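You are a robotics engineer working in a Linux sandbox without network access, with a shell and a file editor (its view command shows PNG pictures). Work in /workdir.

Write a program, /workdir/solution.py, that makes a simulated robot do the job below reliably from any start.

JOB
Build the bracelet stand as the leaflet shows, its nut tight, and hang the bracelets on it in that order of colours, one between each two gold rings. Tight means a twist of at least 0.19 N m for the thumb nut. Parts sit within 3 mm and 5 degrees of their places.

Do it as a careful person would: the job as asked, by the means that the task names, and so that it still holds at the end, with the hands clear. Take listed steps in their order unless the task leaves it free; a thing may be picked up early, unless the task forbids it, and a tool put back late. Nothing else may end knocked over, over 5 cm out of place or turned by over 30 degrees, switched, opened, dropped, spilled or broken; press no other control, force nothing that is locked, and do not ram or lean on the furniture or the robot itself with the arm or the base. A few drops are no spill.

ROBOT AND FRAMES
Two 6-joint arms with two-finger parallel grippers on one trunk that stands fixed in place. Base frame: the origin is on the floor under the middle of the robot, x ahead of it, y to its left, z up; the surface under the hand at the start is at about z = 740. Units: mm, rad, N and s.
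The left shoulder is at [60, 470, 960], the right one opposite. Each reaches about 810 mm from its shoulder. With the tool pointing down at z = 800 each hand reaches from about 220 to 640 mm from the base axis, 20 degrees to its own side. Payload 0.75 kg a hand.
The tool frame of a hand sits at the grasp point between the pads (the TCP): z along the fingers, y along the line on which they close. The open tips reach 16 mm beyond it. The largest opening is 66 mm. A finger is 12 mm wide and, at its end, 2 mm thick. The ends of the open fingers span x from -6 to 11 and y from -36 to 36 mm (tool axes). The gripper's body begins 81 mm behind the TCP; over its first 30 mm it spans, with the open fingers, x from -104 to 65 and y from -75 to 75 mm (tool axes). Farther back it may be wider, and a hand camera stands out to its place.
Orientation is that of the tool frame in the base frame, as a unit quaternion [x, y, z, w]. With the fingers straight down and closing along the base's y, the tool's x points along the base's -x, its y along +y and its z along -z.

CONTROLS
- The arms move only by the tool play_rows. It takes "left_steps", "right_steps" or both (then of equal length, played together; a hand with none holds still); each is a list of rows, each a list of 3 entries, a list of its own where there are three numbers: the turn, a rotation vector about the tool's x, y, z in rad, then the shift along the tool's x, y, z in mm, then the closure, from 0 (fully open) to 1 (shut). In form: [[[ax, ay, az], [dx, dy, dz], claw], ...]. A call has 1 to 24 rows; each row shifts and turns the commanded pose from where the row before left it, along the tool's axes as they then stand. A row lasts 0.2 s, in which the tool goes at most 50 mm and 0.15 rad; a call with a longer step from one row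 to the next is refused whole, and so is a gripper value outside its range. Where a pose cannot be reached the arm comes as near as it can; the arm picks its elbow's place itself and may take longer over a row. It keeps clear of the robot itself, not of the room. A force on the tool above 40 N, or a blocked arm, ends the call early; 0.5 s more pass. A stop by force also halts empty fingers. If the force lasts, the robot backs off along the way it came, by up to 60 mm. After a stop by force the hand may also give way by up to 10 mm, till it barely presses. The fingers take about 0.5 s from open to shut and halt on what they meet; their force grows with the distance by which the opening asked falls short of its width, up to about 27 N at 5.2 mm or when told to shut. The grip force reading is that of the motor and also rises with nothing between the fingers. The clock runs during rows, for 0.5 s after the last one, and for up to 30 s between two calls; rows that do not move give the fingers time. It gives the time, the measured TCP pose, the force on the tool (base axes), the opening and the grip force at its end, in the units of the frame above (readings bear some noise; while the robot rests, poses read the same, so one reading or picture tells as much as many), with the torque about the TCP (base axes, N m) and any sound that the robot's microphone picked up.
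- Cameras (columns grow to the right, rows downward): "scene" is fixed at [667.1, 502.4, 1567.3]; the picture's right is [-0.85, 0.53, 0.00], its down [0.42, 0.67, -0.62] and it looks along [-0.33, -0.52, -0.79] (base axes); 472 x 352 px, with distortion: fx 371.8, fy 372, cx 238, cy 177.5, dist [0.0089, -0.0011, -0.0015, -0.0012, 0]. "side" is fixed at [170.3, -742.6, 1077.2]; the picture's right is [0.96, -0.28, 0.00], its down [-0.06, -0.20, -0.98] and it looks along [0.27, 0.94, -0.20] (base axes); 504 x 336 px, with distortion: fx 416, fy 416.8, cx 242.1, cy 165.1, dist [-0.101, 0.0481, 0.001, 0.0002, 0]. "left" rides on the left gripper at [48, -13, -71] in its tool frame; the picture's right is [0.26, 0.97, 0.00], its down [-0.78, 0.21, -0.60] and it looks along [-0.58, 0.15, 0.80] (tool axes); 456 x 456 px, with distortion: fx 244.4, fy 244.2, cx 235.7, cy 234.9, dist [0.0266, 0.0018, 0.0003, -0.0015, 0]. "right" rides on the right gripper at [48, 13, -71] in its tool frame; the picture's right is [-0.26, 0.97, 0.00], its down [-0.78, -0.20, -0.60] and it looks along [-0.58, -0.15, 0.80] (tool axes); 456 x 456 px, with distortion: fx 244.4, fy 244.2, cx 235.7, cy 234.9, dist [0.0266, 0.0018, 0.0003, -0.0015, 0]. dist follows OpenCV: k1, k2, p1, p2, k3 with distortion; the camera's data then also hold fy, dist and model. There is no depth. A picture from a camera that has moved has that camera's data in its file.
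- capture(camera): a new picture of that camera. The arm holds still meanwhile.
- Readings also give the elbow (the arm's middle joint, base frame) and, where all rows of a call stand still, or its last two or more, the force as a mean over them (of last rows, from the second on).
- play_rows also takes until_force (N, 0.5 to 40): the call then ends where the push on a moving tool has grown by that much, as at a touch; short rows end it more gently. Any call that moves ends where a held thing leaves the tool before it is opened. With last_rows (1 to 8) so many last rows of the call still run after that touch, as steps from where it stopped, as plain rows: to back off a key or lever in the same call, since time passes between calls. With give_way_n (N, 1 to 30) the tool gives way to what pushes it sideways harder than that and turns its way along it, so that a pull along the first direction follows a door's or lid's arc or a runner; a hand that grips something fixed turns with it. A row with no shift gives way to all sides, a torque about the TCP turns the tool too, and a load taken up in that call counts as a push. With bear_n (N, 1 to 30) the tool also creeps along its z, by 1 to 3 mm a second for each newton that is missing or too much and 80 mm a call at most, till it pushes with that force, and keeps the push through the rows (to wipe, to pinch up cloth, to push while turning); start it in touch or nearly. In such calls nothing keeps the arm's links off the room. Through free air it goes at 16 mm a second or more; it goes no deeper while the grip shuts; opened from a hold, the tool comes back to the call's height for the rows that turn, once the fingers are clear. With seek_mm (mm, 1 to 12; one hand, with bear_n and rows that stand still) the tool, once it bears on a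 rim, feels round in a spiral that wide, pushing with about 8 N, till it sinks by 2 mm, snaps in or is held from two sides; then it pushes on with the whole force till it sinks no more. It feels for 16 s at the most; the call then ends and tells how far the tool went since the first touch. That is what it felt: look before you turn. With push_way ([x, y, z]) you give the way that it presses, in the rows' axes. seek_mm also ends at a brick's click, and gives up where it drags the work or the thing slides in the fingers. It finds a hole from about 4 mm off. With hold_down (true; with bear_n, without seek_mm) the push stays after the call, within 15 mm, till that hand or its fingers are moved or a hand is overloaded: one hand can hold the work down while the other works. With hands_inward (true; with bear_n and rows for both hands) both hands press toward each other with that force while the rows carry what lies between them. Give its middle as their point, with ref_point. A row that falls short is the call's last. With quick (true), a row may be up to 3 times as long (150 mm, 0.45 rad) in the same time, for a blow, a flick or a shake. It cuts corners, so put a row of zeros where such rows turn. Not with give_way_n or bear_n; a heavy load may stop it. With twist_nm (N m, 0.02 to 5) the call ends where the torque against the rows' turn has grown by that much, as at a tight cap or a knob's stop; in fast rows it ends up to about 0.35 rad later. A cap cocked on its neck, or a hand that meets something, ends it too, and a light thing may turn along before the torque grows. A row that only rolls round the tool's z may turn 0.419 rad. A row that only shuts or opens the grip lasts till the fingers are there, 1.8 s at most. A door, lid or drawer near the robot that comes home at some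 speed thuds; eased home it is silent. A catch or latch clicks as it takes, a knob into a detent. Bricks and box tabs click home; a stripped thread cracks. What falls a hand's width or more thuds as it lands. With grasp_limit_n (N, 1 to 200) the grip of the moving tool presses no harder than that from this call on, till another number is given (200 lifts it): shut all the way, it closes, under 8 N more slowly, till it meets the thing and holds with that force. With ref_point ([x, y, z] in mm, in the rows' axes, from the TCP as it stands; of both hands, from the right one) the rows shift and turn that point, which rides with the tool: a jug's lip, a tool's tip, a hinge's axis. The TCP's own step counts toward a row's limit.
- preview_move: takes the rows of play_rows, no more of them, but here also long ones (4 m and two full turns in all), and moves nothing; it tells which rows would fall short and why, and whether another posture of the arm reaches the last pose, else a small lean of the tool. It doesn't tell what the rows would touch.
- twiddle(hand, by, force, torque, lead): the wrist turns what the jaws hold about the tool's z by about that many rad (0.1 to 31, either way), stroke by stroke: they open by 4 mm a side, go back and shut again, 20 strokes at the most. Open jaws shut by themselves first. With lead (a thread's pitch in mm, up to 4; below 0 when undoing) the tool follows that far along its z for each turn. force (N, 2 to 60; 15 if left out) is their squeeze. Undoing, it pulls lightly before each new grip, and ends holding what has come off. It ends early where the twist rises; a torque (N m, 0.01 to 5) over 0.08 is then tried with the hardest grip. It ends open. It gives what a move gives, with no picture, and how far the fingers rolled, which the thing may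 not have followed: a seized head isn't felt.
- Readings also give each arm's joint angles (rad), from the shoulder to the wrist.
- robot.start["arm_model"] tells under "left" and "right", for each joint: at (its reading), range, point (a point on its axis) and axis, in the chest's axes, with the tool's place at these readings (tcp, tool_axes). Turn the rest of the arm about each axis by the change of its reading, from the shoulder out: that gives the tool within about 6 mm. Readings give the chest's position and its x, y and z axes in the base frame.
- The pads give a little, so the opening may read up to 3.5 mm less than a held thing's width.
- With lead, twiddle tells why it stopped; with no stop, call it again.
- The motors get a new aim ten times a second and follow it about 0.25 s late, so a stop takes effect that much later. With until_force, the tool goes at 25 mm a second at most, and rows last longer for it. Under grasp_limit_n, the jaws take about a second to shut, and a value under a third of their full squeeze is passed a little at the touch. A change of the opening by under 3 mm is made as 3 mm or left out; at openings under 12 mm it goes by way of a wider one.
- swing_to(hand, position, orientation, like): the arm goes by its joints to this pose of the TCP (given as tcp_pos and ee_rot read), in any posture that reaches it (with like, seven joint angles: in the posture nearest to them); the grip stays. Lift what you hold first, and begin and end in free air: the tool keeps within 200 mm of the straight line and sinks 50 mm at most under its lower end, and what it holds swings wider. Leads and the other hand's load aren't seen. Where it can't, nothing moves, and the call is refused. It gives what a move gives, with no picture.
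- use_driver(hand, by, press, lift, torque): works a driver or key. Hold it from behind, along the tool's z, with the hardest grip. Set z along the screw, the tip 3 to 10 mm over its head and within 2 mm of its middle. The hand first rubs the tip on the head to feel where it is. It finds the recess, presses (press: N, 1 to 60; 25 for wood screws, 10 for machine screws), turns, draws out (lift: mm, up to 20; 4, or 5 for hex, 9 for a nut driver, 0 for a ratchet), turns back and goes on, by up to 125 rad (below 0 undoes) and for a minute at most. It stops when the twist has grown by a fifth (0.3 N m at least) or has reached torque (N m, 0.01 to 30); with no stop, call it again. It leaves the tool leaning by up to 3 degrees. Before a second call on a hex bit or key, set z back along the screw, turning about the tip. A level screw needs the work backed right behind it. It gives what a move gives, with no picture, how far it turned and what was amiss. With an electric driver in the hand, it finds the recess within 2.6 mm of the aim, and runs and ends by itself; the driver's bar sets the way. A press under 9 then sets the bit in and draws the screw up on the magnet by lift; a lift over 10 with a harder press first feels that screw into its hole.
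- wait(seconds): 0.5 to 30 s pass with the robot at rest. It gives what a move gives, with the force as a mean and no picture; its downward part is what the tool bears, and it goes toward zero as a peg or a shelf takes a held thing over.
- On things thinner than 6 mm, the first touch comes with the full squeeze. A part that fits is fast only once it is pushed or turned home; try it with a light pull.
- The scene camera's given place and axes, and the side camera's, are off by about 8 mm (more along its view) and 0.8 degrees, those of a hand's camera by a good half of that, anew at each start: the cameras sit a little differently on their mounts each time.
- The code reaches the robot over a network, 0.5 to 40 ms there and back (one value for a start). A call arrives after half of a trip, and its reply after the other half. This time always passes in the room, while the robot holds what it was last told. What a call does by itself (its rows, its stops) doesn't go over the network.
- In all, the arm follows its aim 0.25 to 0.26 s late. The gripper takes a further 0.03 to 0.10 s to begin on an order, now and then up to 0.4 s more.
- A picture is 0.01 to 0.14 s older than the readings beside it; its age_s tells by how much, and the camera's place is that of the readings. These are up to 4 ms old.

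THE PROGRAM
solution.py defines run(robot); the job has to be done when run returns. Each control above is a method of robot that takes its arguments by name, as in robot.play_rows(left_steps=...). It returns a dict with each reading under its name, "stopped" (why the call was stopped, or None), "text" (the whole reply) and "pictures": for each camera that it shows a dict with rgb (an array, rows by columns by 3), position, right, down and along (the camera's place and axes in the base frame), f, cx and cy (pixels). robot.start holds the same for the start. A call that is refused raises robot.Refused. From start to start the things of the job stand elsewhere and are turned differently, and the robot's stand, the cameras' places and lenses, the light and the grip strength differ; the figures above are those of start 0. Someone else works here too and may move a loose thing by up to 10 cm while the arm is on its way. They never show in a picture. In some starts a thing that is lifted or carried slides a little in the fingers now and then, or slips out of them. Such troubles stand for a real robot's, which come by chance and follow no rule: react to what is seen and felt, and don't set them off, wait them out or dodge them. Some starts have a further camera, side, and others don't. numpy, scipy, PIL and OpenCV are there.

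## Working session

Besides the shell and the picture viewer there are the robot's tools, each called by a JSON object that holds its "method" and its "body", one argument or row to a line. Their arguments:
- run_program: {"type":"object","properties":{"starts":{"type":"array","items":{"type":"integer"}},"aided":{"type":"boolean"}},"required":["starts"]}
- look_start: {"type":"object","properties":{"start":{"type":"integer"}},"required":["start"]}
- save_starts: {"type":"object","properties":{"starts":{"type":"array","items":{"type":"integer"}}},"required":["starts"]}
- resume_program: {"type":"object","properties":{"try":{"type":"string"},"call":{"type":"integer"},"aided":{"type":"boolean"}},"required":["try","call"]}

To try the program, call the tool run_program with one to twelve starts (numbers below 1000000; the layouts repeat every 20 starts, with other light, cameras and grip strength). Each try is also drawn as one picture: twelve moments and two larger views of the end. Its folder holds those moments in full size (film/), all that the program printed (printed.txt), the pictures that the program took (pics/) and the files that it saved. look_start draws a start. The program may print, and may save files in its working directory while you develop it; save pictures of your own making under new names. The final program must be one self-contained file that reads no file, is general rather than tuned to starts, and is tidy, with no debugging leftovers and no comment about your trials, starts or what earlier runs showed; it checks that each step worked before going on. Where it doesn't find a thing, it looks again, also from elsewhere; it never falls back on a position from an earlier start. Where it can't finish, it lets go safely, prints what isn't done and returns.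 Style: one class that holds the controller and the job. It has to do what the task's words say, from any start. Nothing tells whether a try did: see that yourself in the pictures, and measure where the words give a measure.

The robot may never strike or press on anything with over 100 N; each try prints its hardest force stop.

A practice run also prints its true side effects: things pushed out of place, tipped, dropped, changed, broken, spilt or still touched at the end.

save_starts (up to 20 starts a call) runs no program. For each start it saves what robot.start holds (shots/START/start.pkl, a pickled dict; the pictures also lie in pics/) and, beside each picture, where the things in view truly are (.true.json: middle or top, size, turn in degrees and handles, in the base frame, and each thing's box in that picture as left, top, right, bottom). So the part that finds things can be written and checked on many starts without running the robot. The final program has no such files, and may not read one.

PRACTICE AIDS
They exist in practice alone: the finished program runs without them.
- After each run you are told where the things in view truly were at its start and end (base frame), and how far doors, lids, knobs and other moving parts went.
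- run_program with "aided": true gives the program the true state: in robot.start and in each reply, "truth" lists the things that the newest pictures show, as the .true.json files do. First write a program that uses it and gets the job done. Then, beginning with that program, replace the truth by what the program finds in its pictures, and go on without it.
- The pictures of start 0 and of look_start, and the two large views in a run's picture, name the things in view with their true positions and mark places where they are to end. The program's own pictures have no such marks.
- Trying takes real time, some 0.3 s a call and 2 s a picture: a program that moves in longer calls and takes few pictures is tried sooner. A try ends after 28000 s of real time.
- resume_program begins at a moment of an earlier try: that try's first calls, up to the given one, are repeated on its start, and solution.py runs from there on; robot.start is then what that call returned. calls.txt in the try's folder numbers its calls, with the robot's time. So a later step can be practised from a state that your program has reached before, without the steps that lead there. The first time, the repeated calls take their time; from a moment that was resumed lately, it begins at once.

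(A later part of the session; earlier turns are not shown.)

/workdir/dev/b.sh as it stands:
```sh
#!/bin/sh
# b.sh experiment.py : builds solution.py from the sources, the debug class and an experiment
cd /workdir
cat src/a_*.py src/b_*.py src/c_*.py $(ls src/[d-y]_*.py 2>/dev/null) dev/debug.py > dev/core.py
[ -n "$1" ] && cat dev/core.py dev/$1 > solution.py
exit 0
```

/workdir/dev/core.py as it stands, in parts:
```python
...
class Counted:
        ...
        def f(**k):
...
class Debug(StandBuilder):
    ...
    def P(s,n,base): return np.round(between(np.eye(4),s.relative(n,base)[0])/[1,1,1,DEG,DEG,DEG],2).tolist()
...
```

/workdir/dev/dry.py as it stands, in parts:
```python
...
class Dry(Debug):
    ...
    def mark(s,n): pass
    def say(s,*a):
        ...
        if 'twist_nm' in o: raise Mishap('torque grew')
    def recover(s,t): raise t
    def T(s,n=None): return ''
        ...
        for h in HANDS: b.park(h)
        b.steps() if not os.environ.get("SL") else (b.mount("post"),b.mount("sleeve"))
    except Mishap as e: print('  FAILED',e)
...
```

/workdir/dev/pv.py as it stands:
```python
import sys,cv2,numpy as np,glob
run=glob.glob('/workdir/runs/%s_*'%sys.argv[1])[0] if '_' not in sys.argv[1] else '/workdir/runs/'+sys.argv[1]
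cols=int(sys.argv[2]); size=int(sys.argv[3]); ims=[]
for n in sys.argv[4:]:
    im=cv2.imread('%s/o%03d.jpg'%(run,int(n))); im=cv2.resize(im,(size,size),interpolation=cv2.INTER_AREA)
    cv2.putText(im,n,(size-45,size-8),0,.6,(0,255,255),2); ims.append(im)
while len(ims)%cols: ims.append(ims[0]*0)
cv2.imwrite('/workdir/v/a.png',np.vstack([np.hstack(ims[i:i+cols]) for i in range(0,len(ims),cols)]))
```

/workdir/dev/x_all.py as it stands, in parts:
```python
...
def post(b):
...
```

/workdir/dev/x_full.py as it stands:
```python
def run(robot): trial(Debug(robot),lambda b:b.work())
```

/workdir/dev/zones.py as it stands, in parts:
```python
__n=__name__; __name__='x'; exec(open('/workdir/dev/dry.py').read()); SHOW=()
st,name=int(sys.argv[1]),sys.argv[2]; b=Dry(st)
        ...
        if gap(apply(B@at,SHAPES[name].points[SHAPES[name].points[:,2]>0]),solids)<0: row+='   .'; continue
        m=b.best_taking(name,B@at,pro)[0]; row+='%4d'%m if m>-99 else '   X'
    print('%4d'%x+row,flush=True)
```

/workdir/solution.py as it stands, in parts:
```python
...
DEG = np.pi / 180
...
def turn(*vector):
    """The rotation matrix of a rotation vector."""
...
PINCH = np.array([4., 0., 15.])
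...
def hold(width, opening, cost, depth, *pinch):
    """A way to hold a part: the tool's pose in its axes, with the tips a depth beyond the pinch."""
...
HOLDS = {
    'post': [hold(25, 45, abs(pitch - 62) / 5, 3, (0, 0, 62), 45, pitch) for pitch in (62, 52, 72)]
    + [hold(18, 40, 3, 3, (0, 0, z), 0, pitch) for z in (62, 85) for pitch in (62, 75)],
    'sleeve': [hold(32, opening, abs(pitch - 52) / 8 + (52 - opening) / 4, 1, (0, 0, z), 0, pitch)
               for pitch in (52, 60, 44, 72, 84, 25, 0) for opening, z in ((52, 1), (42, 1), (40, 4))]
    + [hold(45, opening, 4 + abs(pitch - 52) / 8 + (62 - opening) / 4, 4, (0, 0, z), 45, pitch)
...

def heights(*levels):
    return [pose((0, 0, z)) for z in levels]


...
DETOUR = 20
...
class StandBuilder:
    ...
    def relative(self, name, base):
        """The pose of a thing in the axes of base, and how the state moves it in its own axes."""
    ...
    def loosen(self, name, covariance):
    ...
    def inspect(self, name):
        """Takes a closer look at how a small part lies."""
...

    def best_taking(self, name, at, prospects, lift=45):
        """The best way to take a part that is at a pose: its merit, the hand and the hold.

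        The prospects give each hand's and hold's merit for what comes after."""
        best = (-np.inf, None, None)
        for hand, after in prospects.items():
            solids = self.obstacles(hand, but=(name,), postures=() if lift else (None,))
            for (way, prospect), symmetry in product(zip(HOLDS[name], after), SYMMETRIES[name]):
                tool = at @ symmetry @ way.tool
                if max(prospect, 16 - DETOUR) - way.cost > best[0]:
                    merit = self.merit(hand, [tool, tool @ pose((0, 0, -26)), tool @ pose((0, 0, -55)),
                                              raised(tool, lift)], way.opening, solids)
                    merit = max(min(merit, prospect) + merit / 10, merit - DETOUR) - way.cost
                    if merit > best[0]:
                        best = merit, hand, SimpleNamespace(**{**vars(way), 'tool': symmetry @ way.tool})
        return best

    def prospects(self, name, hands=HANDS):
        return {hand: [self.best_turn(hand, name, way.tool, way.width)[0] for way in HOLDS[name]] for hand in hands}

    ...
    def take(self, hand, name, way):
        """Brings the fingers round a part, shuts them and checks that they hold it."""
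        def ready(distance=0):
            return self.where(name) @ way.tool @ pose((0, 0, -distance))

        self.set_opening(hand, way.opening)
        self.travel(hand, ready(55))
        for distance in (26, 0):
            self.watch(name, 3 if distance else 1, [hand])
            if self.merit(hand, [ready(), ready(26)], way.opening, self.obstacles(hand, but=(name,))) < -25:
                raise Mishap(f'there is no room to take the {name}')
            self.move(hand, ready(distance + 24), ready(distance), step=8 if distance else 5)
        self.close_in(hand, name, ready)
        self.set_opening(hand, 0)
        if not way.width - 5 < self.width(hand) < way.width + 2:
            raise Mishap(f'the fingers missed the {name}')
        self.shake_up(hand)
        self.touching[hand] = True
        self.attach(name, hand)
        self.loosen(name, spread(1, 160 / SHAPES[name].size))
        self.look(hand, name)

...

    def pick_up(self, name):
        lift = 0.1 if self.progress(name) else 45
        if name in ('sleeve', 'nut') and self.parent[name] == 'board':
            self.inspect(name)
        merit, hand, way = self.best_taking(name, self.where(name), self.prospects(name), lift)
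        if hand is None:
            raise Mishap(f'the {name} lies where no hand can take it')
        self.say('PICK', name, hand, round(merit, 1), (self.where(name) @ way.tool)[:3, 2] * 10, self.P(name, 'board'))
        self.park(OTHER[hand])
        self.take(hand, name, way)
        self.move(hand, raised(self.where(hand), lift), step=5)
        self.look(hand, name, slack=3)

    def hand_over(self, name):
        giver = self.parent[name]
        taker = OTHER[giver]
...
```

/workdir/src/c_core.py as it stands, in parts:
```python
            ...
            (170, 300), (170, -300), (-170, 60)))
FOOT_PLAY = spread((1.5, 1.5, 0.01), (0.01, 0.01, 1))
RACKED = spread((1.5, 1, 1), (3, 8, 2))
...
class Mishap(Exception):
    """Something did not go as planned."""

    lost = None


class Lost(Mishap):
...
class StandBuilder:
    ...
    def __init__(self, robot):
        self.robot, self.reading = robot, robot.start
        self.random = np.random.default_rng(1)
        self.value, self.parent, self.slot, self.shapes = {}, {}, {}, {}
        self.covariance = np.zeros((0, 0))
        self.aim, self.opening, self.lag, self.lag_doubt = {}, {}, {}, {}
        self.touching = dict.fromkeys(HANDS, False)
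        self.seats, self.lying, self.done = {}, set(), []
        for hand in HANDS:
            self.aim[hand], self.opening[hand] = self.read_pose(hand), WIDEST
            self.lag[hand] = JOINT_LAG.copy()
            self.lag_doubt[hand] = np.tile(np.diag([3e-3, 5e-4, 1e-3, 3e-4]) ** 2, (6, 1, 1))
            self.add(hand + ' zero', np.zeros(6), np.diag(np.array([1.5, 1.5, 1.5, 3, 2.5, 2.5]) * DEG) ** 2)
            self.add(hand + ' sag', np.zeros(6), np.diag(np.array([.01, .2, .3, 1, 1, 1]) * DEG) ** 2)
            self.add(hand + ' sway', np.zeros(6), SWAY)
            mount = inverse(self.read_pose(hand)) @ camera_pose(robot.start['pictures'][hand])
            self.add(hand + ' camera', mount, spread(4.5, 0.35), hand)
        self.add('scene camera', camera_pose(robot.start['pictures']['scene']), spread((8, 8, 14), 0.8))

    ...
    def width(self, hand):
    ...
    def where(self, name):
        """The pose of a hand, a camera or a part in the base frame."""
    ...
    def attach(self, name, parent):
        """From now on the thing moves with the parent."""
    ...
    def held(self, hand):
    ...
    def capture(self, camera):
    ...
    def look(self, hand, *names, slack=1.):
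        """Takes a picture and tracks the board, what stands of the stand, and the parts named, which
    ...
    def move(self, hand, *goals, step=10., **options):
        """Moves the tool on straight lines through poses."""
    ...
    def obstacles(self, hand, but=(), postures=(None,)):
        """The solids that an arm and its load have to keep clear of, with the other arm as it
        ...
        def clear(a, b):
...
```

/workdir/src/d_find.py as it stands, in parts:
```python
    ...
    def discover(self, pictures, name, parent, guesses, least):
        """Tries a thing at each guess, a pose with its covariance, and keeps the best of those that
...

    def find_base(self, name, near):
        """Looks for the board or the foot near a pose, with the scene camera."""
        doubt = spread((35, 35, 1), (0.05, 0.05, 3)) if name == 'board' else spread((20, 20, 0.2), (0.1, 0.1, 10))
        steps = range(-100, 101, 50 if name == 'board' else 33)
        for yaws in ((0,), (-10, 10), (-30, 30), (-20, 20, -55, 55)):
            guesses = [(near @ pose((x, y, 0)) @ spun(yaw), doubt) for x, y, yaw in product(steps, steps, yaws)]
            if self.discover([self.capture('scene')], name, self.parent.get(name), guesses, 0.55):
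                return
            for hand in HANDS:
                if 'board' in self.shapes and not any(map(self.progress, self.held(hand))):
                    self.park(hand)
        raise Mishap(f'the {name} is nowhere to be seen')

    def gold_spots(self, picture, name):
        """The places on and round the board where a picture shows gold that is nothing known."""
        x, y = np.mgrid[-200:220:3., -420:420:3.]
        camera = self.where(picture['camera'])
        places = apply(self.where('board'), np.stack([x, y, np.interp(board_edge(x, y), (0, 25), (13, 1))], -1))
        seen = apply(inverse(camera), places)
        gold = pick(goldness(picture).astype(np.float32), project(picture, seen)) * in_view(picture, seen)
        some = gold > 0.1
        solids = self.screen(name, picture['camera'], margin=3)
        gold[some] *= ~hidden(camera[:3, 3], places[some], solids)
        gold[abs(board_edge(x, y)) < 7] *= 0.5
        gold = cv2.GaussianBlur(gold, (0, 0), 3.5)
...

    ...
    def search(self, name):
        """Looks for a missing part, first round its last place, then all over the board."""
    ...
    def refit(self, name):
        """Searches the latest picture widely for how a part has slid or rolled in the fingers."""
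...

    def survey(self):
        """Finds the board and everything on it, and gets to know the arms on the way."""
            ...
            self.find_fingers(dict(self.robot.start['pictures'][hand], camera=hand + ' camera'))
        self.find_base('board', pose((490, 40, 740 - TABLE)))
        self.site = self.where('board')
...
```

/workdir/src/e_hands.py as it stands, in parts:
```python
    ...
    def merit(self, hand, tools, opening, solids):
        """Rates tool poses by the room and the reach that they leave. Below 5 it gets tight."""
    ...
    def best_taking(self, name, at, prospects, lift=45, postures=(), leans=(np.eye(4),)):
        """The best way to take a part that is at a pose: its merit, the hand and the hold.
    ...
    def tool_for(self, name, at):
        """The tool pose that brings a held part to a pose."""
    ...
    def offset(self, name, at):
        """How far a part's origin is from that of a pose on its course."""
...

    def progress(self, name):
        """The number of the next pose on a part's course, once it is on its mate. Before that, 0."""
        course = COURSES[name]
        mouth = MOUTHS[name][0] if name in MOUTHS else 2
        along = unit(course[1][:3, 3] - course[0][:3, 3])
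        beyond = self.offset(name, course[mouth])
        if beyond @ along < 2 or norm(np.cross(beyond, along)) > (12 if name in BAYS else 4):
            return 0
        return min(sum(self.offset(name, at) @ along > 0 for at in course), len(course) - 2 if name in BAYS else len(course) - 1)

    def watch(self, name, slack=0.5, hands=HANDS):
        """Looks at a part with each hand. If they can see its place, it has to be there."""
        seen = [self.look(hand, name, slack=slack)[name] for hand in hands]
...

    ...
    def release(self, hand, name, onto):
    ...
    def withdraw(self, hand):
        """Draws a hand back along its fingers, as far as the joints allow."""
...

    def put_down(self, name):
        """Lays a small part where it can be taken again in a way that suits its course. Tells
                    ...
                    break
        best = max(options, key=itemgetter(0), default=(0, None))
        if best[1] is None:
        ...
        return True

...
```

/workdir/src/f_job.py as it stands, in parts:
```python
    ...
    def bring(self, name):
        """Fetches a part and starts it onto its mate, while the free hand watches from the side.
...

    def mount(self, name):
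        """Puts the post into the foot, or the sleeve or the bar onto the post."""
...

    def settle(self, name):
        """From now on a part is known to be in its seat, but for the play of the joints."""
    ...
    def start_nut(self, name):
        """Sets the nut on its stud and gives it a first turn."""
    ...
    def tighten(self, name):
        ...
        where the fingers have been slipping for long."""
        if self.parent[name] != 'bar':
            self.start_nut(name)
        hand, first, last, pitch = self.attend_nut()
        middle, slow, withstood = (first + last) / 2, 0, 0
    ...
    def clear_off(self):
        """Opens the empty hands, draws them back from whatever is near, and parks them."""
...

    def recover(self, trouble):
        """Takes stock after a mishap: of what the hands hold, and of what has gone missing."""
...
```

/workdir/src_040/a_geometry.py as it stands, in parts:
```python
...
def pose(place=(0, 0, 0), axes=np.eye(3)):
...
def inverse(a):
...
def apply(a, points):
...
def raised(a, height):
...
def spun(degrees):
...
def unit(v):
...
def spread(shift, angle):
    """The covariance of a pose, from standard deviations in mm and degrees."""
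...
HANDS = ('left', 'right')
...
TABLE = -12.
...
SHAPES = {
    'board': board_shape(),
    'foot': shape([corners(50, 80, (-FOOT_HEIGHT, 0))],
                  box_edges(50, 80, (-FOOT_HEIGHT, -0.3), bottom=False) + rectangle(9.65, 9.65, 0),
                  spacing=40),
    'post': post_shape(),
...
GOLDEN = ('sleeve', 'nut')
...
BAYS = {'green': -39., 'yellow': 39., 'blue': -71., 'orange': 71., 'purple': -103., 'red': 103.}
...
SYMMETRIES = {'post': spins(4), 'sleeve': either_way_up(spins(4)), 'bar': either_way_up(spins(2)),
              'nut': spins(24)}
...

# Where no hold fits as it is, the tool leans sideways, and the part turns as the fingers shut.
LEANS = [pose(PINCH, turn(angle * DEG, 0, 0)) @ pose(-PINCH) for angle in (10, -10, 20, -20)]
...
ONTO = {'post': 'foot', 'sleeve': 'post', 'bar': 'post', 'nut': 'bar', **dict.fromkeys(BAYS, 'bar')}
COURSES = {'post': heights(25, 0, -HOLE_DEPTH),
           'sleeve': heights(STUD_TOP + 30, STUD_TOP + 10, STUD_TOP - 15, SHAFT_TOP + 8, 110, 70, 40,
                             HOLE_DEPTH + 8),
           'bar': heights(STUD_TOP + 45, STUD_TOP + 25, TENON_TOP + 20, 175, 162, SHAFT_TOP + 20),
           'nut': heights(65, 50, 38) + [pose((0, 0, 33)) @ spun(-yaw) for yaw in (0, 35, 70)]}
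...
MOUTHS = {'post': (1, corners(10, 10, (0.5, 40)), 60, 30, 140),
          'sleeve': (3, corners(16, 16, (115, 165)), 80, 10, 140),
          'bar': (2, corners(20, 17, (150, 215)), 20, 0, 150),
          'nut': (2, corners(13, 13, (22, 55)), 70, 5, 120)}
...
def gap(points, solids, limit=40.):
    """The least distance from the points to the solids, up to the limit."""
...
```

```bash
cd /workdir; cat > dev/ed.py <<'E'
A='/workdir/src/a_geometry.py'; B='/workdir/src/b_pictures.py'; C='/workdir/src/c_core.py'; D='/workdir/src/d_find.py'; H='/workdir/src/e_hands.py'; J='/workdir/src/f_job.py'
def sub(path, old, new):
    s=open(path).read(); assert s.count(old)==1,(path,old[:60],s.count(old)); open(path,'w').write(s.replace(old,new))
def cut(path, first, after, new):
    s=open(path).read(); assert s.count(first)==1,(first,s.count(first)); a=s.index(first); b=s.index(after,a+1) if after else len(s); open(path,'w').write(s[:a]+new+s[b:])
E
python - <<'E'
exec(open('/workdir/dev/ed.py').read())
cut(D,"    def find_base(","    def gold_spots(",'''    def find_base(self, name, near):
        """Looks for the board or the foot near a pose: with the scene camera, then with the hands'."""
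        doubt = spread((35, 35, 1), (0.05, 0.05, 3)) if name == 'board' else spread((20, 20, 0.2), (0.1, 0.1, 10))
        steps = range(-100, 101, 50 if name == 'board' else 33)
        for camera, yaws in product(('scene',) + HANDS, ([0], [0, -10, 10], [-20, 20, -30, 30, -50, 50])):
            guesses = [(near @ pose((x, y, 0)) @ spun(yaw), doubt) for x, y, yaw in product(steps, steps, yaws)]
            if self.discover([self.capture(camera)], name, self.parent.get(name), guesses, 0.55):
                return
            self.clear_off()
        raise Mishap(f'the {name} is nowhere to be seen')

''')
sub(D,"def survey(self):","def survey(self, _):")
sub(D,"self.find_base('board', pose((490, 40, 740 - TABLE)))","self.find_base('board', self.site)")
sub(C,"        self.seats, self.lying, self.done = {}, set(), []\n","        self.seats, self.lying, self.done = {}, set(), []\n        self.site, self.picture = WITHIN_REACH, None\n")
sub(C,"FOOT_PLAY = ","WITHIN_REACH = pose((490, 40, 740 - TABLE))\nFOOT_PLAY = ")
cut(H,"    def progress(","    def watch(",'''    def progress(self, name):
        """The number of the next pose on a part's course, once it is on its mate. Before that, 0."""
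        course = COURSES[name][:-1] if name in BAYS else COURSES[name]
        mouth = 2 if name in BAYS else MOUTHS[name][0]
        aside = 12 if name in BAYS else 4 if self.parent[name] in HANDS else 8
        along = unit(course[1][:3, 3] - course[0][:3, 3])
        beyond = self.offset(name, course[mouth])
        if beyond @ along < 2 or norm(np.cross(beyond, along)) > aside:
            return 0
        return sum(self.offset(name, at) @ along > 0 for at in course[:-1])

''')
cut(H,"    def put_down(","        best = max(options",'''    def free_places(self, name, solids):
        """Random poses in which a part can rest on the board, well clear of the solids."""
        board, points = self.where('board'), SHAPES[name].points
        for x, y, yaw in self.random.uniform(-1, 1, (6000, 3)) * (120, 270, 180):
            at = pose((x, y, 0)) @ spun(yaw) @ self.random.choice(SYMMETRIES[name])
            at = board @ raised(at, -apply(at, points)[:, 2].min())
            if gap(apply(raised(at, 17), points), solids) > 16:
                yield at

    def put_down(self, name):
        """Lays a part where it can be taken again in a way that suits its course. Tells whether
        there is such a place."""
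        hand, prospects, board = self.parent[name], self.prospects(name), self.where('board')
        solids, options = self.obstacles(hand, but=(name,), postures=()), []
        for at in self.free_places(name, solids):
            tool = self.tool_for(name, at)
            if self.merit(hand, [tool, raised(tool, 30), tool @ pose((0, 0, -45))], self.width(hand) + 20, solids) > 2:
                options.append((self.best_taking(name, at, prospects)[0], inverse(board) @ at))
                if options[-1][0] > 7 - len(options) / 8 or len(options) > 150:
                    break
''')
cut(J,"    def mount(","    def settle(",'''    def lower(self, name):
        """Takes a part down its course to its seat, and lets it go there."""
        hand, tool = self.bring(name)
        seat = COURSES[name][-1]
        for at in COURSES[name][self.progress(name):-1]:
            self.move(hand, tool(at), step=5, free=False)
            self.watch(name)
        for push in (1, 2, 3, 3):
            self.move(hand, tool(raised(seat, -push)), step=4, free=False)
            self.watch(name)
            self.say('SEAT', name, self.P(name, ONTO[name]))
            if self.offset(name, seat)[2] < 2:
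                break
        self.release(hand, name, ONTO[name])
        self.watch(name)
        self.withdraw(hand)
        self.watch(name)
        self.say('LEFT', name, self.P(name, ONTO[name]))

    def seated(self, name):
        return self.parent[name] not in HANDS and norm(self.offset(name, COURSES[name][-1])) < 3.5

    def mount(self, name):
        """Puts the post into the foot, or the sleeve or the bar onto the post."""
        if not self.seated(name):
            self.lower(name)
        if not self.seated(name):
            raise Mishap(f'the {name} does not sit in its place')
        self.settle(name)

''')
sub(J,"""        if self.parent[name] != 'bar':
            self.start_nut(name)
""","""        if self.parent[name] in HANDS or not self.progress(name):
            self.start_nut(name)
        self.attach(name, 'bar')
""")
cut(J,"    def recover(",None,'''    def recover(self, lost):
        """Takes stock after a mishap: of what the hands hold, and of the thing lost, if any."""
        self.clear_off()
        for hand in HANDS:
            for name in self.held(hand):
                self.look(hand, name, slack=3)
                self.refit(name)
        if lost in ('board', 'foot'):
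            self.find_base(lost, self.value[lost])
        elif lost and self.parent[lost] not in HANDS:
            self.search(lost)

    def persist(self, step, name):
        """Tries a step till it has worked, with a new look at things after each mishap."""
        troubles = []
        while len(troubles) < 8:
            try:
                if troubles:
                    self.recover(getattr(troubles[-1], 'lost', None))
                for part in self.done + [name]:
                    if part in COURSES and part not in self.shapes:
                        self.search(part)
                return step(name)
            except (Mishap, np.linalg.LinAlgError) as trouble:
                troubles.append(trouble)
                self.say('TROUBLE', name, trouble, [f.name + ':' + str(f.lineno) for f in traceback.extract_tb(trouble.__traceback__)][1:])
                self.mark(f'trouble_{name}{len(troubles)}')
        raise Mishap(troubles[-1])

    def let_go(self):
        """Empties the hands without dropping anything, and takes them clear."""
        for hand in HANDS:
            for name in self.held(hand):
                with suppress(Mishap):
                    if self.progress(name):
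                        self.release(hand, name, ONTO[name])
                    else:
                        self.clear_off()
                        self.put_down(name)
        with suppress(Mishap):
            self.clear_off()

    def work(self):
        """Does the job in the leaflet's order."""
        steps = [(self.survey, 'board', 'finding the parts'),
                 *[(self.mount, name, f'mounting the {name}') for name in ('post', 'sleeve', 'bar')],
                 (self.tighten, 'nut', 'screwing the nut tight'),
                 *[(self.hang, name, f'hanging the {name} bracelet') for name in BAYS],
                 (self.check, 'foot', 'looking the stand over')]
        try:
            for step, name, _ in steps[len(self.done):]:
                self.persist(step, name)
                self.done.append(name)
                self.mark(name)
        except Mishap as trouble:
            left = ', '.join(words for _, _, words in steps[len(self.done):])
            print(f'Stopped: {trouble}. Not done: {left}.')
        self.let_go()
''')
sub(C,'''
    lost = None
''','')
s=open('/workdir/dev/dry.py').read()
s=s.replace("b.steps() if","b.done.append('board') or b.work() if").replace("def recover(s,t): raise t","def recover(s,t): raise Mishap('dry')")
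open('/workdir/dev/dry.py','w').write(s)
E
cat /tmp/bash_jobs.1000/644a2cedab8c/rc; tail -n +3 /tmp/bash_jobs.1000/644a2cedab8c/stdout | cut -c1-600 | head -40
```

```text
  rows 2114 cpu 63   rows 2200 cpu 52   rows 2216 cpu 74   rows 2099 cpu 53   rows 2225 cpu 72   rows 2161 cpu 37   rows 1927 cpu 46   rows 2143 cpu 53   rows 2079 cpu 71   rows 2264 cpu 77   rows 2211 cpu 75   rows 2112 cpu 60   rows 2114 cpu 61   rows 2093 cpu 58   rows 2101 cpu 57   rows 2087 cpu 46   rows 2152 cpu 38   rows 2111 cpu 62   rows 1961 cpu 66   rows 2123 cpu 63 cat: /tmp/bash_jobs.1000/644a2cedab8c/rc: No such file or directory
```

```bash
cd /workdir; for i in $(seq 55); do [ -f /tmp/bash_jobs.1000/644a2cedab8c/rc ] && break; sleep 10; done; tail -n +3 /tmp/bash_jobs.1000/644a2cedab8c/stdout | cut -c1-1000 | head -40
```

```text
  rows 2114 cpu 63   rows 2200 cpu 52   rows 2216 cpu 74   rows 2099 cpu 53   rows 2225 cpu 72   rows 2161 cpu 37   rows 1927 cpu 46   rows 2143 cpu 53   rows 2079 cpu 71   rows 2264 cpu 77   rows 2211 cpu 75   rows 2112 cpu 60   rows 2114 cpu 61   rows 2093 cpu 58   rows 2101 cpu 57   rows 2087 cpu 46   rows 2152 cpu 38   rows 2111 cpu 62   rows 1961 cpu 66   rows 2123 cpu 63   rows 2114 cpu 61   rows 2200 cpu 53   rows 2210 cpu 89   rows 2099 cpu 77   rows 2243 cpu 92   rows 2161 cpu 66   rows 1927 cpu 75   rows 2143 cpu 63   rows 2079 cpu 71   rows 2277 cpu 81   rows 2211 cpu 71   rows 2112 cpu 73   rows 2114 cpu 65   rows 2093 cpu 80   rows 2101 cpu 68   rows 2087 cpu 77   rows 2152 cpu 61   rows 2111 cpu 72   rows 1961 cpu 73   rows 2123 cpu 79 2c2
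<      PICK post right 12.1 [ 0.   8.8 -4.7] [103.0, -210.0, 2.0, 0.0, 0.0, 0.0]
---
>      PICK post right 11.1 [ 0.   8.8 -4.7] [103.0, -210.0, 2.0, 0.0, 0.0, 0.0]
13c13
<      OVER green 13.2 [ 0.   9.8 -1.9]
---
>      OVER green 13.2 1 [ 0.   9.8 -1.9]
17c17
<      OVER yellow 13.1 [ 0.  -9.8 -1.9]
---
>      OVER yellow 13.1 1 [ 0.  -9.8 -1.9]
21c21
<      OVER blue 13.2 [ 0.   9.8 -1.9]
---
>      OVER blue 13.2 1 [ 0.   9.8 -1.9]
25c25
<      OVER orange 13.1 [ 0.  -9.8 -1.9]
---
>      OVER orange 13.1 1 [ 0.  -9.8 -1.9]
43c43
<      OVER green 11.8 [0.  9.1 4.2]
---
>      OVER green 11.8 1 [0.  9.1 4.2]
47c47
<      OVER yellow 13.0 [-0.  -9.9  1.2]
---
>      OVER yellow 13.0 1 [-0.  -9.9  1.2]
51c51
<      OVER blue 13.1 [-0.   9.9  1.2]
---
>      OVER blue 13.1 1 [0.  9.9 1.2]
55c55
<      OVER orange 13.0 [-0.  -9.9  1.2]
---
>      OVER orange 13.0 1 [-0.  -9.9  1.2]
62c62
<      PICK post right 12.1 [ 0.   8.8 -4.7] [103.0, -210.0, 2.0, 0.0, 0.0, 0.0]
---
>      PICK post right 11.1 [ 0.   8.8 -4.7] [103.0, -210.0, 2.0, 0.0, 0.0, 0.0]
```

```bash
cd /workdir; grep -l "not where it was" runs/*/log.txt runs/*/printed.txt 2>/dev/null | cut -d/ -f2 | sort -u | while read r; do echo $r $(cat runs/$r/printed.txt | grep -o "the [a-z]* is not where" | sort | uniq -c | tr '\n' ' '); done; sh dev/b.sh x_full.py; cd v; (timeout 500 python ../dev/dry.py 4 9 | grep -v "green\|yellow\|blue\|orange\|purple\|red") & timeout 500 python ../dev/zones.py 1 nut 50,140,12 95,200,12; wait
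```

```text
018_start3 1 the nut is not where
021_start3 1 the nut is not where
034_start0 6 the foot is not where
039_start41 1 the nut is not where
039_start48 1 the bar is not where 1 the foot is not where
039_start50 1 the nut is not where
040_start8 1 the nut is not where
x/y   95 107 119 131 143 155 167 179 191
  50   X   X   .   .   .   .   .   .   .
  62   X   X   X   X   X -39 -39 -39 -36
  74   X   X   X -13 -16 -18 -12 -13 -16
  86   X   X   X   0   1 -20  -5  -1   3
  98   X   X   X -16  -9   0  -9  -2   0
 110 -13  -8   0 -15  -4   4   0 -12 -10
 122 -19  -8  -1   3   4   4   4   4   4
 134 -19 -10   4   4   4   3   4   4   3
start 4 [435.  35. 752.]
     PICK post right 11.1 [ 0.   8.8 -4.7] [103.0, -210.0, 2.0, 0.0, 0.0, 0.0]
     TURN post right 13.7 width 17 yaw 0
     PICK sleeve left -11.4 [ 4.5 -5.3 -7.2] [165.0, 294.0, -4.0, 0.0, 0.0, -50.0]
     TURN sleeve left -7.1 width 31 yaw 0
     PUT sleeve 11.890815184656285 [111.8 265.9   8. ]
     PICK sleeve left 11.9 [ 2.1 -7.6 -6.2] [111.85, 265.89, 8.0, -0.0, -0.0, -74.69]
     TURN sleeve left 13.9 width 31 yaw 0
     PICK bar left 9.5 [ 5.3  0.  -8.5] [-105.0, 0.0, 28.0, 0.0, 0.0, 0.0]
     TURN bar left 13.9 width 39 yaw 0
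     PICK nut left 12.6 [-2.  -7.1 -6.7] [92.0, 206.0, 8.0, -0.0, -0.0, -166.0]
     TURN nut left 15.1 width 25 yaw 0
     STROKE left 25 -90 50
  rows 2173 cpu 85
start 9 [485.  35. 752.]
     PICK post right 4.5 [ 8.8  0.  -4.7] [103.0, -210.0, 2.0, 0.0, 0.0, 0.0]
     TURN post right 12.4 width 17 yaw 0
     PICK sleeve left -9.0 [ 2.5 -0.5 -9.7] [-22.0, 103.0, 8.0, 0.0, 0.0, 78.0]
     TURN sleeve left -inf width 5.4 yaw 0
     PUT sleeve 11.49306816581591 [-109.3  173.2    8. ]
     PICK sleeve left 11.5 [ 7.9 -0.6 -6.2] [-109.27, 173.25, 8.0, 0.0, 0.0, -4.71]
     TURN sleeve left 14.0 width 31 yaw 0
     PICK bar left 9.5 [ 5.3  0.  -8.5] [-105.0, 0.0, 28.0, 0.0, 0.0, 0.0]
     TURN bar left 13.9 width 39 yaw 0
     PICK nut left 12.7 [ 0.6 -7.4 -6.7] [87.0, 232.0, 8.0, 0.0, 0.0, -85.0]
     TURN nut left 15.0 width 25 yaw -15
     STROKE left 15 -100 50
  rows 2278 cpu 77
```

```bash
cd /workdir; python - <<'E'
s=open('dev/zones.py').read()
s=s.replace("m=b.best_taking(name,B@at,pro)[0]; row+='%4d'%m if m>-99 else '   X'","m=b.best_taking(name,B@at,pro)[0]; row+='%4d'%m if m>-99 else '   L' if b.best_taking(name,B@at,pro,leans=LEANS)[0]>-99 else '   l' if b.best_taking(name,B@at,pro,10,leans=LEANS+[np.eye(4)])[0]>-99 else '   X'")
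open('dev/zones.py','w').write(s)
E
cd v; timeout 570 python ../dev/zones.py 1 nut 62,100,12 95,150,12 > z1.txt & timeout 570 python ../dev/zones.py 0 nut 58,100,14 -150,-90,14 > z2.txt; wait; cat z1.txt z2.txt
```

```text
x/y   95 107 119 131 143
  62   X   X   L   L   L
  74   l   l   L -13 -16
  86   l   L   L   0   1
  98   l   l   L -16  -9
x/y -150-136-122-108 -94
  58 -19   L   L   l   l
  72  -8   L   L   L   L
  86   5 -11   L   L   L
```

```bash
cd /workdir; python - <<'E'
exec(open('/workdir/dev/ed.py').read())
cut(H,"    def pick_up(","        self.say('PICK'",'''    def pick_up(self, name):
        """Takes a part from where it lies. In a tight spot the hand lifts less, or also leans."""
        at = self.relative(name, 'board')[0]
        if name in GOLDEN and at[2, 3] < 12 and at[2, 2] > 0.7:
            self.inspect(name)
        prospects, options = self.prospects(name), []
        for lift, leans in ((45, [0]), (12, [0]), (12, [10, -10, 20, -20])):
            lift = 0.1 if self.progress(name) else lift
            options.append((*self.best_taking(name, self.where(name), prospects, lift, leans=leans), lift))
            if options[-1][0] > -DETOUR:
                break
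        merit, hand, way, lift = max(options, key=itemgetter(0))
        if merit == -np.inf:
            raise Mishap(f'the {name} lies where no hand can take it')
''')
cut(H,"    def best_taking(","    def prospects(",'''    def best_taking(self, name, at, prospects, lift=45, postures=(), leans=(0,)):
        """The best way to take a part that is at a pose: its merit, the hand and the hold.

        The prospects give each hand's and hold's merit for what comes after. The other arm counts
        only in the postures given. If the tool leans sideways, the part turns as the fingers shut."""
        best = (-np.inf, None, None)
        for (hand, after), angle in product(prospects.items(), leans):
            solids = self.obstacles(hand, but=(name,), postures=postures)
            lean = pose(PINCH, turn(angle * DEG, 0, 0)) @ pose(-PINCH)
            for (way, prospect), symmetry in product(zip(HOLDS[name], after), SYMMETRIES[name]):
                cost = way.cost + abs(angle) / 4
                if max(prospect, 16 - DETOUR) - cost > best[0]:
                    tool = at @ symmetry @ way.tool @ lean
                    merit = self.merit(hand, [tool, tool @ pose((0, 0, -26)), tool @ pose((0, 0, -55)),
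                                              raised(tool, lift)], way.opening, solids)
                    merit = max(min(merit, prospect) + merit / 10, merit - DETOUR) - cost
                    if merit > best[0]:
                        best = merit, hand, SimpleNamespace(tool=inverse(at) @ tool, lean=lean,
                                                            width=way.width, opening=way.opening)
        return best

''')
sub(H,"""        self.attach(name, hand)
        self.loosen(""","""        self.attach(name, hand)
        self.value[name] = way.lean @ self.value[name]
        self.loosen(""")
cut(A,"# Where no hold fits as it is","def heights(","\n")
E
sh dev/b.sh x_full.py; cd runs; rm -rf 039_start4[168]/p*.pkl.x; for d in 039_* 040_*; do rm -rf $d/pics; done; du -sh /workdir/runs; cd ..; python -c "
import ast;ast.parse(open('solution.py').read())"
```

```text
458M	/workdir/runs
```

{"method": "run_program", "body": {
  "starts": [41,46,48,50]
}}

```text
start 41: the program ran to its end; ended at 1489 s after 732 calls; force stops 0; side effects: none; picture: runs/041_start41/film.png
truly, at the start (base frame, mm): square post middle [638.0, -175.0, 846.0], turned -90.0 degrees; square sleeve middle [370.0, 42.0, 748.0], turned 132.0 degrees; velvet bar middle [430.0, 35.0, 780.0], turned -90.0 degrees; bead bracelet middle [527.0, 230.0, 792.0], turned -178.0 degrees; bead bracelet middle [527.0, -210.0, 792.0], turned -178.0 degrees; bead bracelet middle [527.0, -110.0, 792.0], turned -178.0 degrees; bead bracelet middle [527.0, 280.0, 792.0], turned -178.0 degrees; bead bracelet middle [527.0, 180.0, 792.0], turned -178.0 degrees; bead bracelet middle [527.0, -160.0, 792.0], turned -178.0 degrees; thumb nut middle [631.0, 245.0,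 760.0], turned -30.0 degrees; bracelet board middle [535.0, 35.0, 761.0], turned -90.0 degrees; marble foot middle [595.0, 35.0, 765.0], turned -90.0 degrees
truly, at the end (base frame, mm): square post middle [595.0, 35.0, 850.0], turned -91.0 degrees; square sleeve middle [595.0, 35.0, 786.0], turned 178.0 degrees; velvet bar middle [595.0, 35.0, 913.0], turned -91.0 degrees; bead bracelet middle [597.0, 139.0, 905.0], turned -1.0 degrees; bead bracelet middle [597.0, 106.0, 905.0], turned -180.0 degrees; bead bracelet middle [596.0, 75.0, 905.0], turned -180.0 degrees; bead bracelet middle [595.0, -4.0, 905.0], turned 179.0 degrees; bead bracelet middle [594.0, -36.0, 905.0], turned 178.0 degrees; bead bracelet middle [593.0, -68.0, 905.0], turned -3.0 degrees; thumb nut middle [595.0, 35.0, 941.0], turned 44.0 degrees
[1352.8] TROUBLE purple there is no room to take the purple ['hang:1991', 'thread:1971', 'fetch:1732', 'pick_up:1665', 'take:1625']
cpu 221.501729395

start 46: the program ran to its end; ended at 628 s after 224 calls; force stops 0; side effects: none; picture: runs/041_start46/film.png
truly, at the start (base frame, mm): square post middle [538.0, -125.0, 846.0], turned -90.0 degrees; square sleeve middle [586.0, -31.0, 755.0], turned -93.0 degrees; velvet bar middle [330.0, 85.0, 780.0], turned -90.0 degrees; bead bracelet middle [427.0, 280.0, 792.0], turned 179.0 degrees; bead bracelet middle [427.0, -160.0, 792.0], turned 179.0 degrees; bead bracelet middle [427.0, -60.0, 792.0], turned 179.0 degrees; bead bracelet middle [427.0, 330.0, 792.0], turned 179.0 degrees; bead bracelet middle [427.0, 230.0, 792.0], turned 179.0 degrees; bead bracelet middle [427.0, -110.0, 792.0], turned 179.0 degrees; thumb nut middle [535.0, 310.0, 760.0], turned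 90.0 degrees; bracelet board middle [435.0, 85.0, 761.0], turned -90.0 degrees; marble foot middle [495.0, 85.0, 765.0], turned -90.0 degrees
truly, at the end (base frame, mm): square post middle [495.0, 85.0, 850.0], turned 0.0 degrees; square sleeve middle [317.0, -161.0, 760.0], turned 24.0 degrees; velvet bar middle [330.0, 85.0, 780.0], turned -90.0 degrees; bead bracelet middle [427.0, 280.0, 792.0], turned 97.0 degrees; bead bracelet middle [427.0, -160.0, 792.0], turned -102.0 degrees; bead bracelet middle [427.0, -60.0, 792.0], turned -107.0 degrees; bead bracelet middle [427.0, 330.0, 792.0], turned 132.0 degrees; bead bracelet middle [427.0, 230.0, 792.0], turned 100.0 degrees; bead bracelet middle [427.0, -110.0, 792.0], turned -104.0 degrees; thumb nut middle [535.0, 310.0, 760.0], turned 90.0 degrees; oil vial middle [445.0, -595.0, 774.0], turned -90.0 degrees; bracelet board middle [435.0, 85.0, 761.0], turned -90.0 degrees; polish bottle middle [545.0, -560.0, 781.0], turned -90.0 degrees; marble foot middle [495.0, 85.0, 765.0], turned -90.0 degrees
[ 213.8] TROUBLE sleeve the fingers missed the sleeve ['mount:1826', 'lower:1803', 'bring:1786', 'fetch:1743', 'hand_over:1687', 'take:1630']
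[ 271.9] TROUBLE sleeve the fingers missed the sleeve ['mount:1826', 'lower:1803', 'bring:1786', 'fetch:1743', 'hand_over:1687', 'take:1630']
[ 322.1] TROUBLE sleeve the fingers missed the sleeve ['mount:1826', 'lower:1803', 'bring:1786', 'fetch:1743', 'hand_over:1687', 'take:1630']
[ 371.6] TROUBLE sleeve the fingers missed the sleeve ['mount:1826', 'lower:1803', 'bring:1786', 'fetch:1743', 'hand_over:1687', 'take:1630']
[ 422.9] TROUBLE sleeve the fingers missed the sleeve ['mount:1826', 'lower:1803', 'bring:1786', 'fetch:1743', 'hand_over:1687', 'take:1630']
[ 472.1] TROUBLE sleeve the fingers missed the sleeve ['mount:1826', 'lower:1803', 'bring:1786', 'fetch:1743', 'hand_over:1687', 'take:1630']
[ 526.4] TROUBLE sleeve the fingers missed the sleeve ['mount:1826', 'lower:1803', 'bring:1786', 'fetch:1743', 'hand_over:1687', 'take:1630']
[ 577.4] TROUBLE sleeve the fingers missed the sleeve ['mount:1826', 'lower:1803', 'bring:1786', 'fetch:1743', 'hand_over:1687', 'take:1630']
Stopped: the fingers missed the sleeve. Not done: mounting the sleeve, mounting the bar, screwing the nut tight, hanging the green bracelet, hanging the yellow bracelet, hanging the blue bracelet, hanging the orange bracelet, hanging the purple bracelet, hanging the red bracelet, looking the stand over.
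cpu 228.912304254

start 48: the program ran to its end; ended at 1325 s after 715 calls; force stops 0; side effects: none; picture: runs/041_start48/film.png
truly, at the start (base frame, mm): square post middle [538.0, -175.0, 846.0], turned -90.0 degrees; square sleeve middle [576.0, 343.0, 754.0], turned 151.0 degrees; velvet bar middle [330.0, 35.0, 780.0], turned -90.0 degrees; bead bracelet middle [427.0, 230.0, 792.0], turned -174.0 degrees; bead bracelet middle [427.0, -210.0, 792.0], turned -174.0 degrees; bead bracelet middle [427.0, -110.0, 792.0], turned -174.0 degrees; bead bracelet middle [427.0, 280.0, 792.0], turned -174.0 degrees; bead bracelet middle [427.0, 180.0, 792.0], turned -174.0 degrees; bead bracelet middle [427.0, -160.0, 792.0], turned -174.0 degrees; thumb nut middle [535.0, 260.0, 760.0], turned 90.0 degrees; bracelet board middle [435.0, 35.0, 761.0], turned -90.0 degrees; marble foot middle [495.0, 35.0, 765.0], turned -90.0 degrees; bracelet stand leaflet middle [731.0, 43.0, 873.0], turned -95.0 degrees
truly, at the end (base frame, mm): square post middle [495.0, 35.0, 850.0], turned -91.0 degrees; square sleeve middle [495.0, 35.0, 786.0], turned 89.0 degrees; velvet bar middle [495.0, 35.0, 913.0], turned -90.0 degrees; bead bracelet middle [495.0, 137.0, 905.0], turned 1.0 degrees; bead bracelet middle [495.0, 107.0, 905.0], turned 180.0 degrees; bead bracelet middle [495.0, 73.0, 905.0], turned 179.0 degrees; bead bracelet middle [495.0, -4.0, 905.0], turned 178.0 degrees; bead bracelet middle [494.0, -35.0, 905.0], turned 178.0 degrees; bead bracelet middle [494.0, -69.0, 905.0], turned -2.0 degrees; thumb nut middle [495.0, 35.0, 941.0], turned 121.0 degrees; oil vial middle [445.0, -645.0, 774.0], turned -90.0 degrees
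cpu 188.830300555

start 50: the program ran to its end; ended at 1389 s after 725 calls; force stops 0; side effects: none; picture: runs/041_start50/film.png
truly, at the start (base frame, mm): square post middle [538.0, -175.0, 846.0], turned -90.0 degrees; square sleeve middle [523.0, -130.0, 760.0], turned -167.0 degrees; velvet bar middle [330.0, 35.0, 780.0], turned -90.0 degrees; bead bracelet middle [427.0, 230.0, 792.0], turned -90.0 degrees; bead bracelet middle [427.0, -210.0, 792.0], turned -91.0 degrees; bead bracelet middle [427.0, -110.0, 792.0], turned -91.0 degrees; bead bracelet middle [427.0, 280.0, 792.0], turned -90.0 degrees; bead bracelet middle [427.0, 180.0, 792.0], turned -90.0 degrees; bead bracelet middle [427.0, -160.0, 792.0], turned -91.0 degrees; thumb nut middle [543.0, 244.0, 760.0], turned 48.0 degrees; bracelet board middle [435.0, 35.0, 761.0], turned -90.0 degrees; marble foot middle [495.0, 35.0, 765.0], turned -90.0 degrees; bracelet stand leaflet middle [732.0, 46.0, 873.0], turned -99.0 degrees
truly, at the end (base frame, mm): square post middle [495.0, 35.0, 850.0], turned -89.0 degrees; square sleeve middle [495.0, 35.0, 786.0], turned 179.0 degrees; velvet bar middle [495.0, 35.0, 913.0], turned -91.0 degrees; bead bracelet middle [498.0, 141.0, 905.0], turned 1.0 degrees; bead bracelet middle [497.0, 106.0, 905.0], turned 176.0 degrees; bead bracelet middle [496.0, 75.0, 905.0], turned 4.0 degrees; bead bracelet middle [495.0, -4.0, 905.0], turned 178.0 degrees; bead bracelet middle [493.0, -35.0, 905.0], turned 1.0 degrees; bead bracelet middle [492.0, -68.0, 905.0], turned -2.0 degrees; thumb nut middle [495.0, 35.0, 941.0], turned 88.0 degrees
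[ 884.5] TROUBLE green there is no room to take the green ['hang:1991', 'thread:1971', 'fetch:1732', 'pick_up:1665', 'take:1625']
cpu 206.855312283
```

```bash
cd /workdir; cat dev/lg.sh; sh dev/lg.sh 041_start46 170 | sed -n '1,200p' | grep -v "MARK" | head -24; grep -n "pic" runs/041_start46/log.txt | sed -n '28,52p' | cut -c1-150
```

```text
#!/bin/sh
grep -v -e '  move' -e '  pic' /workdir/runs/$1/log.txt | cut -c1-${2:-150}
[   0.0] FOUND board [434.59, 90.84, 751.95, -0.0, -0.01, -0.09] [(3.73, [0.72], [490.0, -10.0, 752.0], [0.0, 0.0, 1.0]), (3.73, [0.72], [440.0, 40.0, 752.0], [0.0, 0.0, 
[  21.4] NOT FOUND sleeve  [(1.23, [0.71], [142.0, -99.0, 8.0], [0.6, 0.0, 0.8]), (1.23, [0.66], [151.0, -99.0, 4.0], [0.4, 0.0, 0.9])]
[  21.4] NOT FOUND nut  [(0.75, [0.51], [154.0, -99.0, -4.0], [0.0, 0.0, 1.0]), (0.67, [0.47], [151.0, -99.0, 1.0], [0.6, 0.0, 0.8])]
[  29.2] FOUND sleeve [148.36, -117.03, 4.85, 1.92, 39.5, -1.32] [(1.78, [0.67], [147.0, -114.0, 4.0], [0.6, 0.0, 0.8]), (1.55, [0.58], [155.0, -114.0, 2.0], [0.4, 0.0, 0
[  29.2] NOT FOUND nut  []
[  34.5] FOUND nut [100.54, 224.73, 7.93, -0.02, -0.04, 0.1] [(1.4, [0.56], [110.0, 225.0, 8.0], [0.0, 0.0, 1.0]), (1.39, [0.56], [101.0, 225.0, 8.0], [0.0, 0.0, 1.0])]
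[  39.2] HUES [228. 358. 159.  53. 250.  26.]
[  39.2] PICK post right 6.4 [ 8.8 -0.  -4.7] [103.0, -210.0, 2.0, 0.0, 0.0, 0.0]
[  70.7] TURN post right 14.6 width 16.7 yaw 0
[  88.4] OBSERVER [463.7 110.  852.4] [ 6.6 -2.5 -7.1]
[  93.2] HOVER post [0.93, -0.56, 3.26, -0.21, -0.05, 90.15]
[  98.5] PECK post [1.21, 0.46, -1.62, -0.07, -0.13, 89.95]
[ 107.7] HOVER post [0.43, -0.11, 4.85, -0.06, -0.02, 89.85]
[ 112.8] PECK post [0.62, 0.41, -2.85, 0.13, -0.18, 89.71]
[ 115.8] SEAT post [-0.23, 0.11, -20.58, 0.11, 0.14, 89.87]
[ 121.2] LEFT post [-0.18, 0.19, -20.64, 0.25, 0.19, 90.04]
[ 135.6] FOUND sleeve [152.9, -115.85, 1.72, 1.03, 31.24, -2.55] [(1.9, [0.61], [155.0, -114.0, 2.0], [0.4, 0.0, 0.9]), (1.8, [0.58], [151.0, -114.0, 4.0], [0.4, 0.0, 0.9
[ 135.6] PICK sleeve right -4.4 [ 4.8  1.6 -8.6] [152.9, -115.85, 1.72, 1.03, 31.24, -2.55]
[ 158.2] TURN sleeve right -5.0 width 31.1 yaw 0
[ 193.9] OVER sleeve 3.5 28 [-0.7 -9.9 -1.1]
[ 213.8] TROUBLE sleeve the fingers missed the sleeve ['mount:1826', 'lower:1803', 'bring:1786', 'fetch:1743', 'hand_over:1687', 'take:1630']
[ 224.3] FOUND sleeve [1.55, -0.43, 19.53, -1.96, -118.56, 1.19] [(2.78, [0.78], [3.0, -0.0, 18.0], [-0.9, 0.0, -0.4]), (2.78, [0.78], [3.0, -0.0, 18.0], [-0.9, 0.0, -0.4
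[ 224.3] TURN sleeve right -13.4 width 31.1 yaw 0
[ 251.0] OVER sleeve 3.5 1 [ 0.3 -7.2 -7. ]
61:[ 105.5]   pic 28 right board:0.88/71/0,0 foot:0.95/17/2,2 post:0.71/82/0,0
63:[ 107.7]   pic 29 left  board:0.64/42/0,0 foot:0.92/73/0,0 post:0.79/142/9,9
64:[ 107.7]   pic 30 right board:0.87/70/11,11 foot:0.94/21/3,3 post:0.70/81/0,0
67:[ 112.8]   pic 31 left  board:0.62/40/1,1 foot:0.94/70/0,0 post:0.93/164/1,1
68:[ 112.8]   pic 32 right board:0.82/68/2,2 foot:0.96/34/0,0 post:0.70/81/0,0
71:[ 115.8]   pic 33 left  board:0.64/42/1,1 foot:0.92/65/2,2 post:0.89/155/0,0
72:[ 115.8]   pic 34 right board:0.79/68/1,1 foot:0.94/62/1,1 post:0.72/84/0,0
74:[ 117.9]   pic 35 left  board:0.66/42/1,1 foot:0.91/71/1,1 post:0.87/152/0,0
75:[ 117.9]   pic 36 right board:0.84/75/0,0 foot:0.94/63/1,1 post:0.74/93/0,0
77:[ 121.2]   pic 37 left  board:0.64/41/1,1 foot:0.89/70/1,1 post:0.88/161/2,2
78:[ 121.2]   pic 38 right board:0.80/57/1,1 foot:0.95/52/1,1 post:0.82/75/3,3
83:[ 135.6]   pic 39 right board:0.64/51/3,3 foot:0.88/37/2,2
87:[ 146.6]   pic 40 right board:0.72/40/4,4 foot:0.68/34/1,1 sleeve:0.67/41/2,2
89:[ 149.4]   pic 41 right board:0.69/61/4,4 foot:0.75/38/3,3 sleeve:0.67/45/2,2
91:[ 152.7]   pic 42 right board:0.86/35/1,1 foot:0.61/30/0,0 sleeve:0.74/38/3,3
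93:[ 154.3]   pic 43 right board:0.84/47/1,1 foot:0.58/25/2,2 sleeve:0.77/40/1,1
94:[ 155.9]   pic 44 right board:0.90/49/0,0 foot:0.83/37/1,1 sleeve:0.74/42/7,7
96:[ 158.2]   pic 45 right board:0.68/50/0,0 foot:0.84/35/3,3 sleeve:0.73/48/4,4
99:[ 193.9]   pic 46 right board:0.41/26/0,0 post:0.70/47/1,1 sleeve:0.81/35/23,23
102:[ 201.7]   pic 47 left  sleeve:0.86/58/2,2
104:[ 204.4]   pic 48 left  sleeve:0.84/66/1,1
106:[ 207.6]   pic 49 left  sleeve:0.72/65/2,2
111:[ 224.3]   pic 50 right board:0.42/27/5,5 post:0.70/50/1,1 sleeve:0.77/42/76,4
115:[ 251.0]   pic 51 right board:0.65/52/2,2 post:0.72/71/1,1 sleeve:0.75/31/15,15
118:[ 259.8]   pic 52 left  board:0.81/57/8,8 sleeve:0.73/45/3,3
```

```bash
cd /workdir; python dev/pv.py 041_start46 3 450 45 46 48 49 50 54; sh dev/lg.sh 041_start46 130 | grep -v "MARK\|TROUBLE" | tail -22; sed -n 97,112p runs/041_start46/log.txt | grep move
```

```text
[ 224.3] FOUND sleeve [1.55, -0.43, 19.53, -1.96, -118.56, 1.19] [(2.78, [0.78], [3.0, -0.0, 18.0], [-0.9, 0.0, -0.4]), (2.78, [0.
[ 224.3] TURN sleeve right -13.4 width 31.1 yaw 0
[ 251.0] OVER sleeve 3.5 1 [ 0.3 -7.2 -7. ]
[ 282.7] FOUND sleeve [3.74, 0.51, 18.83, -2.87, -114.5, 2.95] [(2.45, [0.7], [3.0, 0.0, 17.0], [-0.9, -0.0, -0.4]), (2.45, [0.7],
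[ 282.7] TURN sleeve right -15.6 width 31.1 yaw 0
[ 301.9] OVER sleeve 7.2 1 [ 0.4 -8.  -6. ]
[ 332.7] FOUND sleeve [3.87, 0.56, 18.65, -2.79, -114.27, 3.04] [(2.47, [0.71], [3.0, 0.0, 17.0], [-0.9, -0.0, -0.4]), (2.42, [0.6
[ 332.7] TURN sleeve right -14.1 width 31.1 yaw 0
[ 351.9] OVER sleeve 7.1 1 [ 0.4 -8.  -6. ]
[ 382.1] FOUND sleeve [3.5, 0.65, 18.23, -3.09, -116.18, 3.4] [(2.54, [0.72], [3.0, 1.0, 17.0], [-0.9, -0.0, -0.4]), (2.51, [0.71]
[ 382.1] TURN sleeve right -14.2 width 31.1 yaw 0
[ 402.6] OVER sleeve 6.5 1 [ 0.4 -7.8 -6.3]
[ 433.6] FOUND sleeve [3.48, 0.6, 18.14, -3.09, -116.45, 3.25] [(2.46, [0.7], [3.0, 0.0, 17.0], [-0.9, -0.0, -0.4]), (2.44, [0.7],
[ 433.6] TURN sleeve right -14.2 width 31.1 yaw 0
[ 452.7] OVER sleeve 6.4 1 [ 0.5 -7.7 -6.3]
[ 482.5] FOUND sleeve [3.57, 0.63, 18.38, -3.28, -115.69, 3.25] [(2.58, [0.73], [3.0, 0.0, 18.0], [-0.9, -0.0, -0.4]), (2.55, [0.7
[ 482.5] TURN sleeve right -14.0 width 31.1 yaw 0
[ 506.2] OVER sleeve 6.7 1 [ 0.5 -7.8 -6.2]
[ 537.2] FOUND sleeve [3.64, 0.63, 18.28, -3.24, -115.6, 3.2] [(2.58, [0.73], [3.0, 0.0, 17.0], [-0.9, -0.0, -0.4]), (2.58, [0.73]
[ 537.2] TURN sleeve right -14.0 width 31.1 yaw 0
[ 557.2] OVER sleeve 6.6 1 [ 0.4 -7.8 -6.2]
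[ 588.2] PUT sleeve 4.977159169035988 [-119.4 -244.6    8. ]
[ 193.9]   move r 31 [ 368.  -47. 1034.] e [  0.  -7.  16.  -6. -19.  10.] [-1.2 -2.2 -5.5] F [4.3, 3.6, -3.4]
[ 201.7]   move l 22 [ 374.   36. 1048.] e [ 0. -3.  1. 12.  5. -9.] [-2.4  0.5  0.2] F [-4.1, 2.9, 0.3]
[ 204.4]   move l 8 [ 373.    5. 1043.] e [-4. -0.  3. -4. -4.  7.] [-1.1 -0.9 -0.8] F [-3.7, 3.6, 0.3]
[ 207.6]   move l 10 [ 373.  -20. 1042.] e [ 1. -0. -4.  9. -2. -6.] [0.4 0.  0.4] F [-2.9, 3.7, 0.8]
[ 217.8]   move l 9 [ 376.   23. 1047.] e [-3. -1. -6.  2. -3. -4.] [-0.1 -1.4  1.9] F [3.7, -5.2, -2.0]
[ 224.3]   move l 23 [ 298.  339. 1057.] e [ -1.   3.   5. -10.   1.   5.] [-1.8 -1.2 -3. ] F [2.7, -2.3, 1.6]
```

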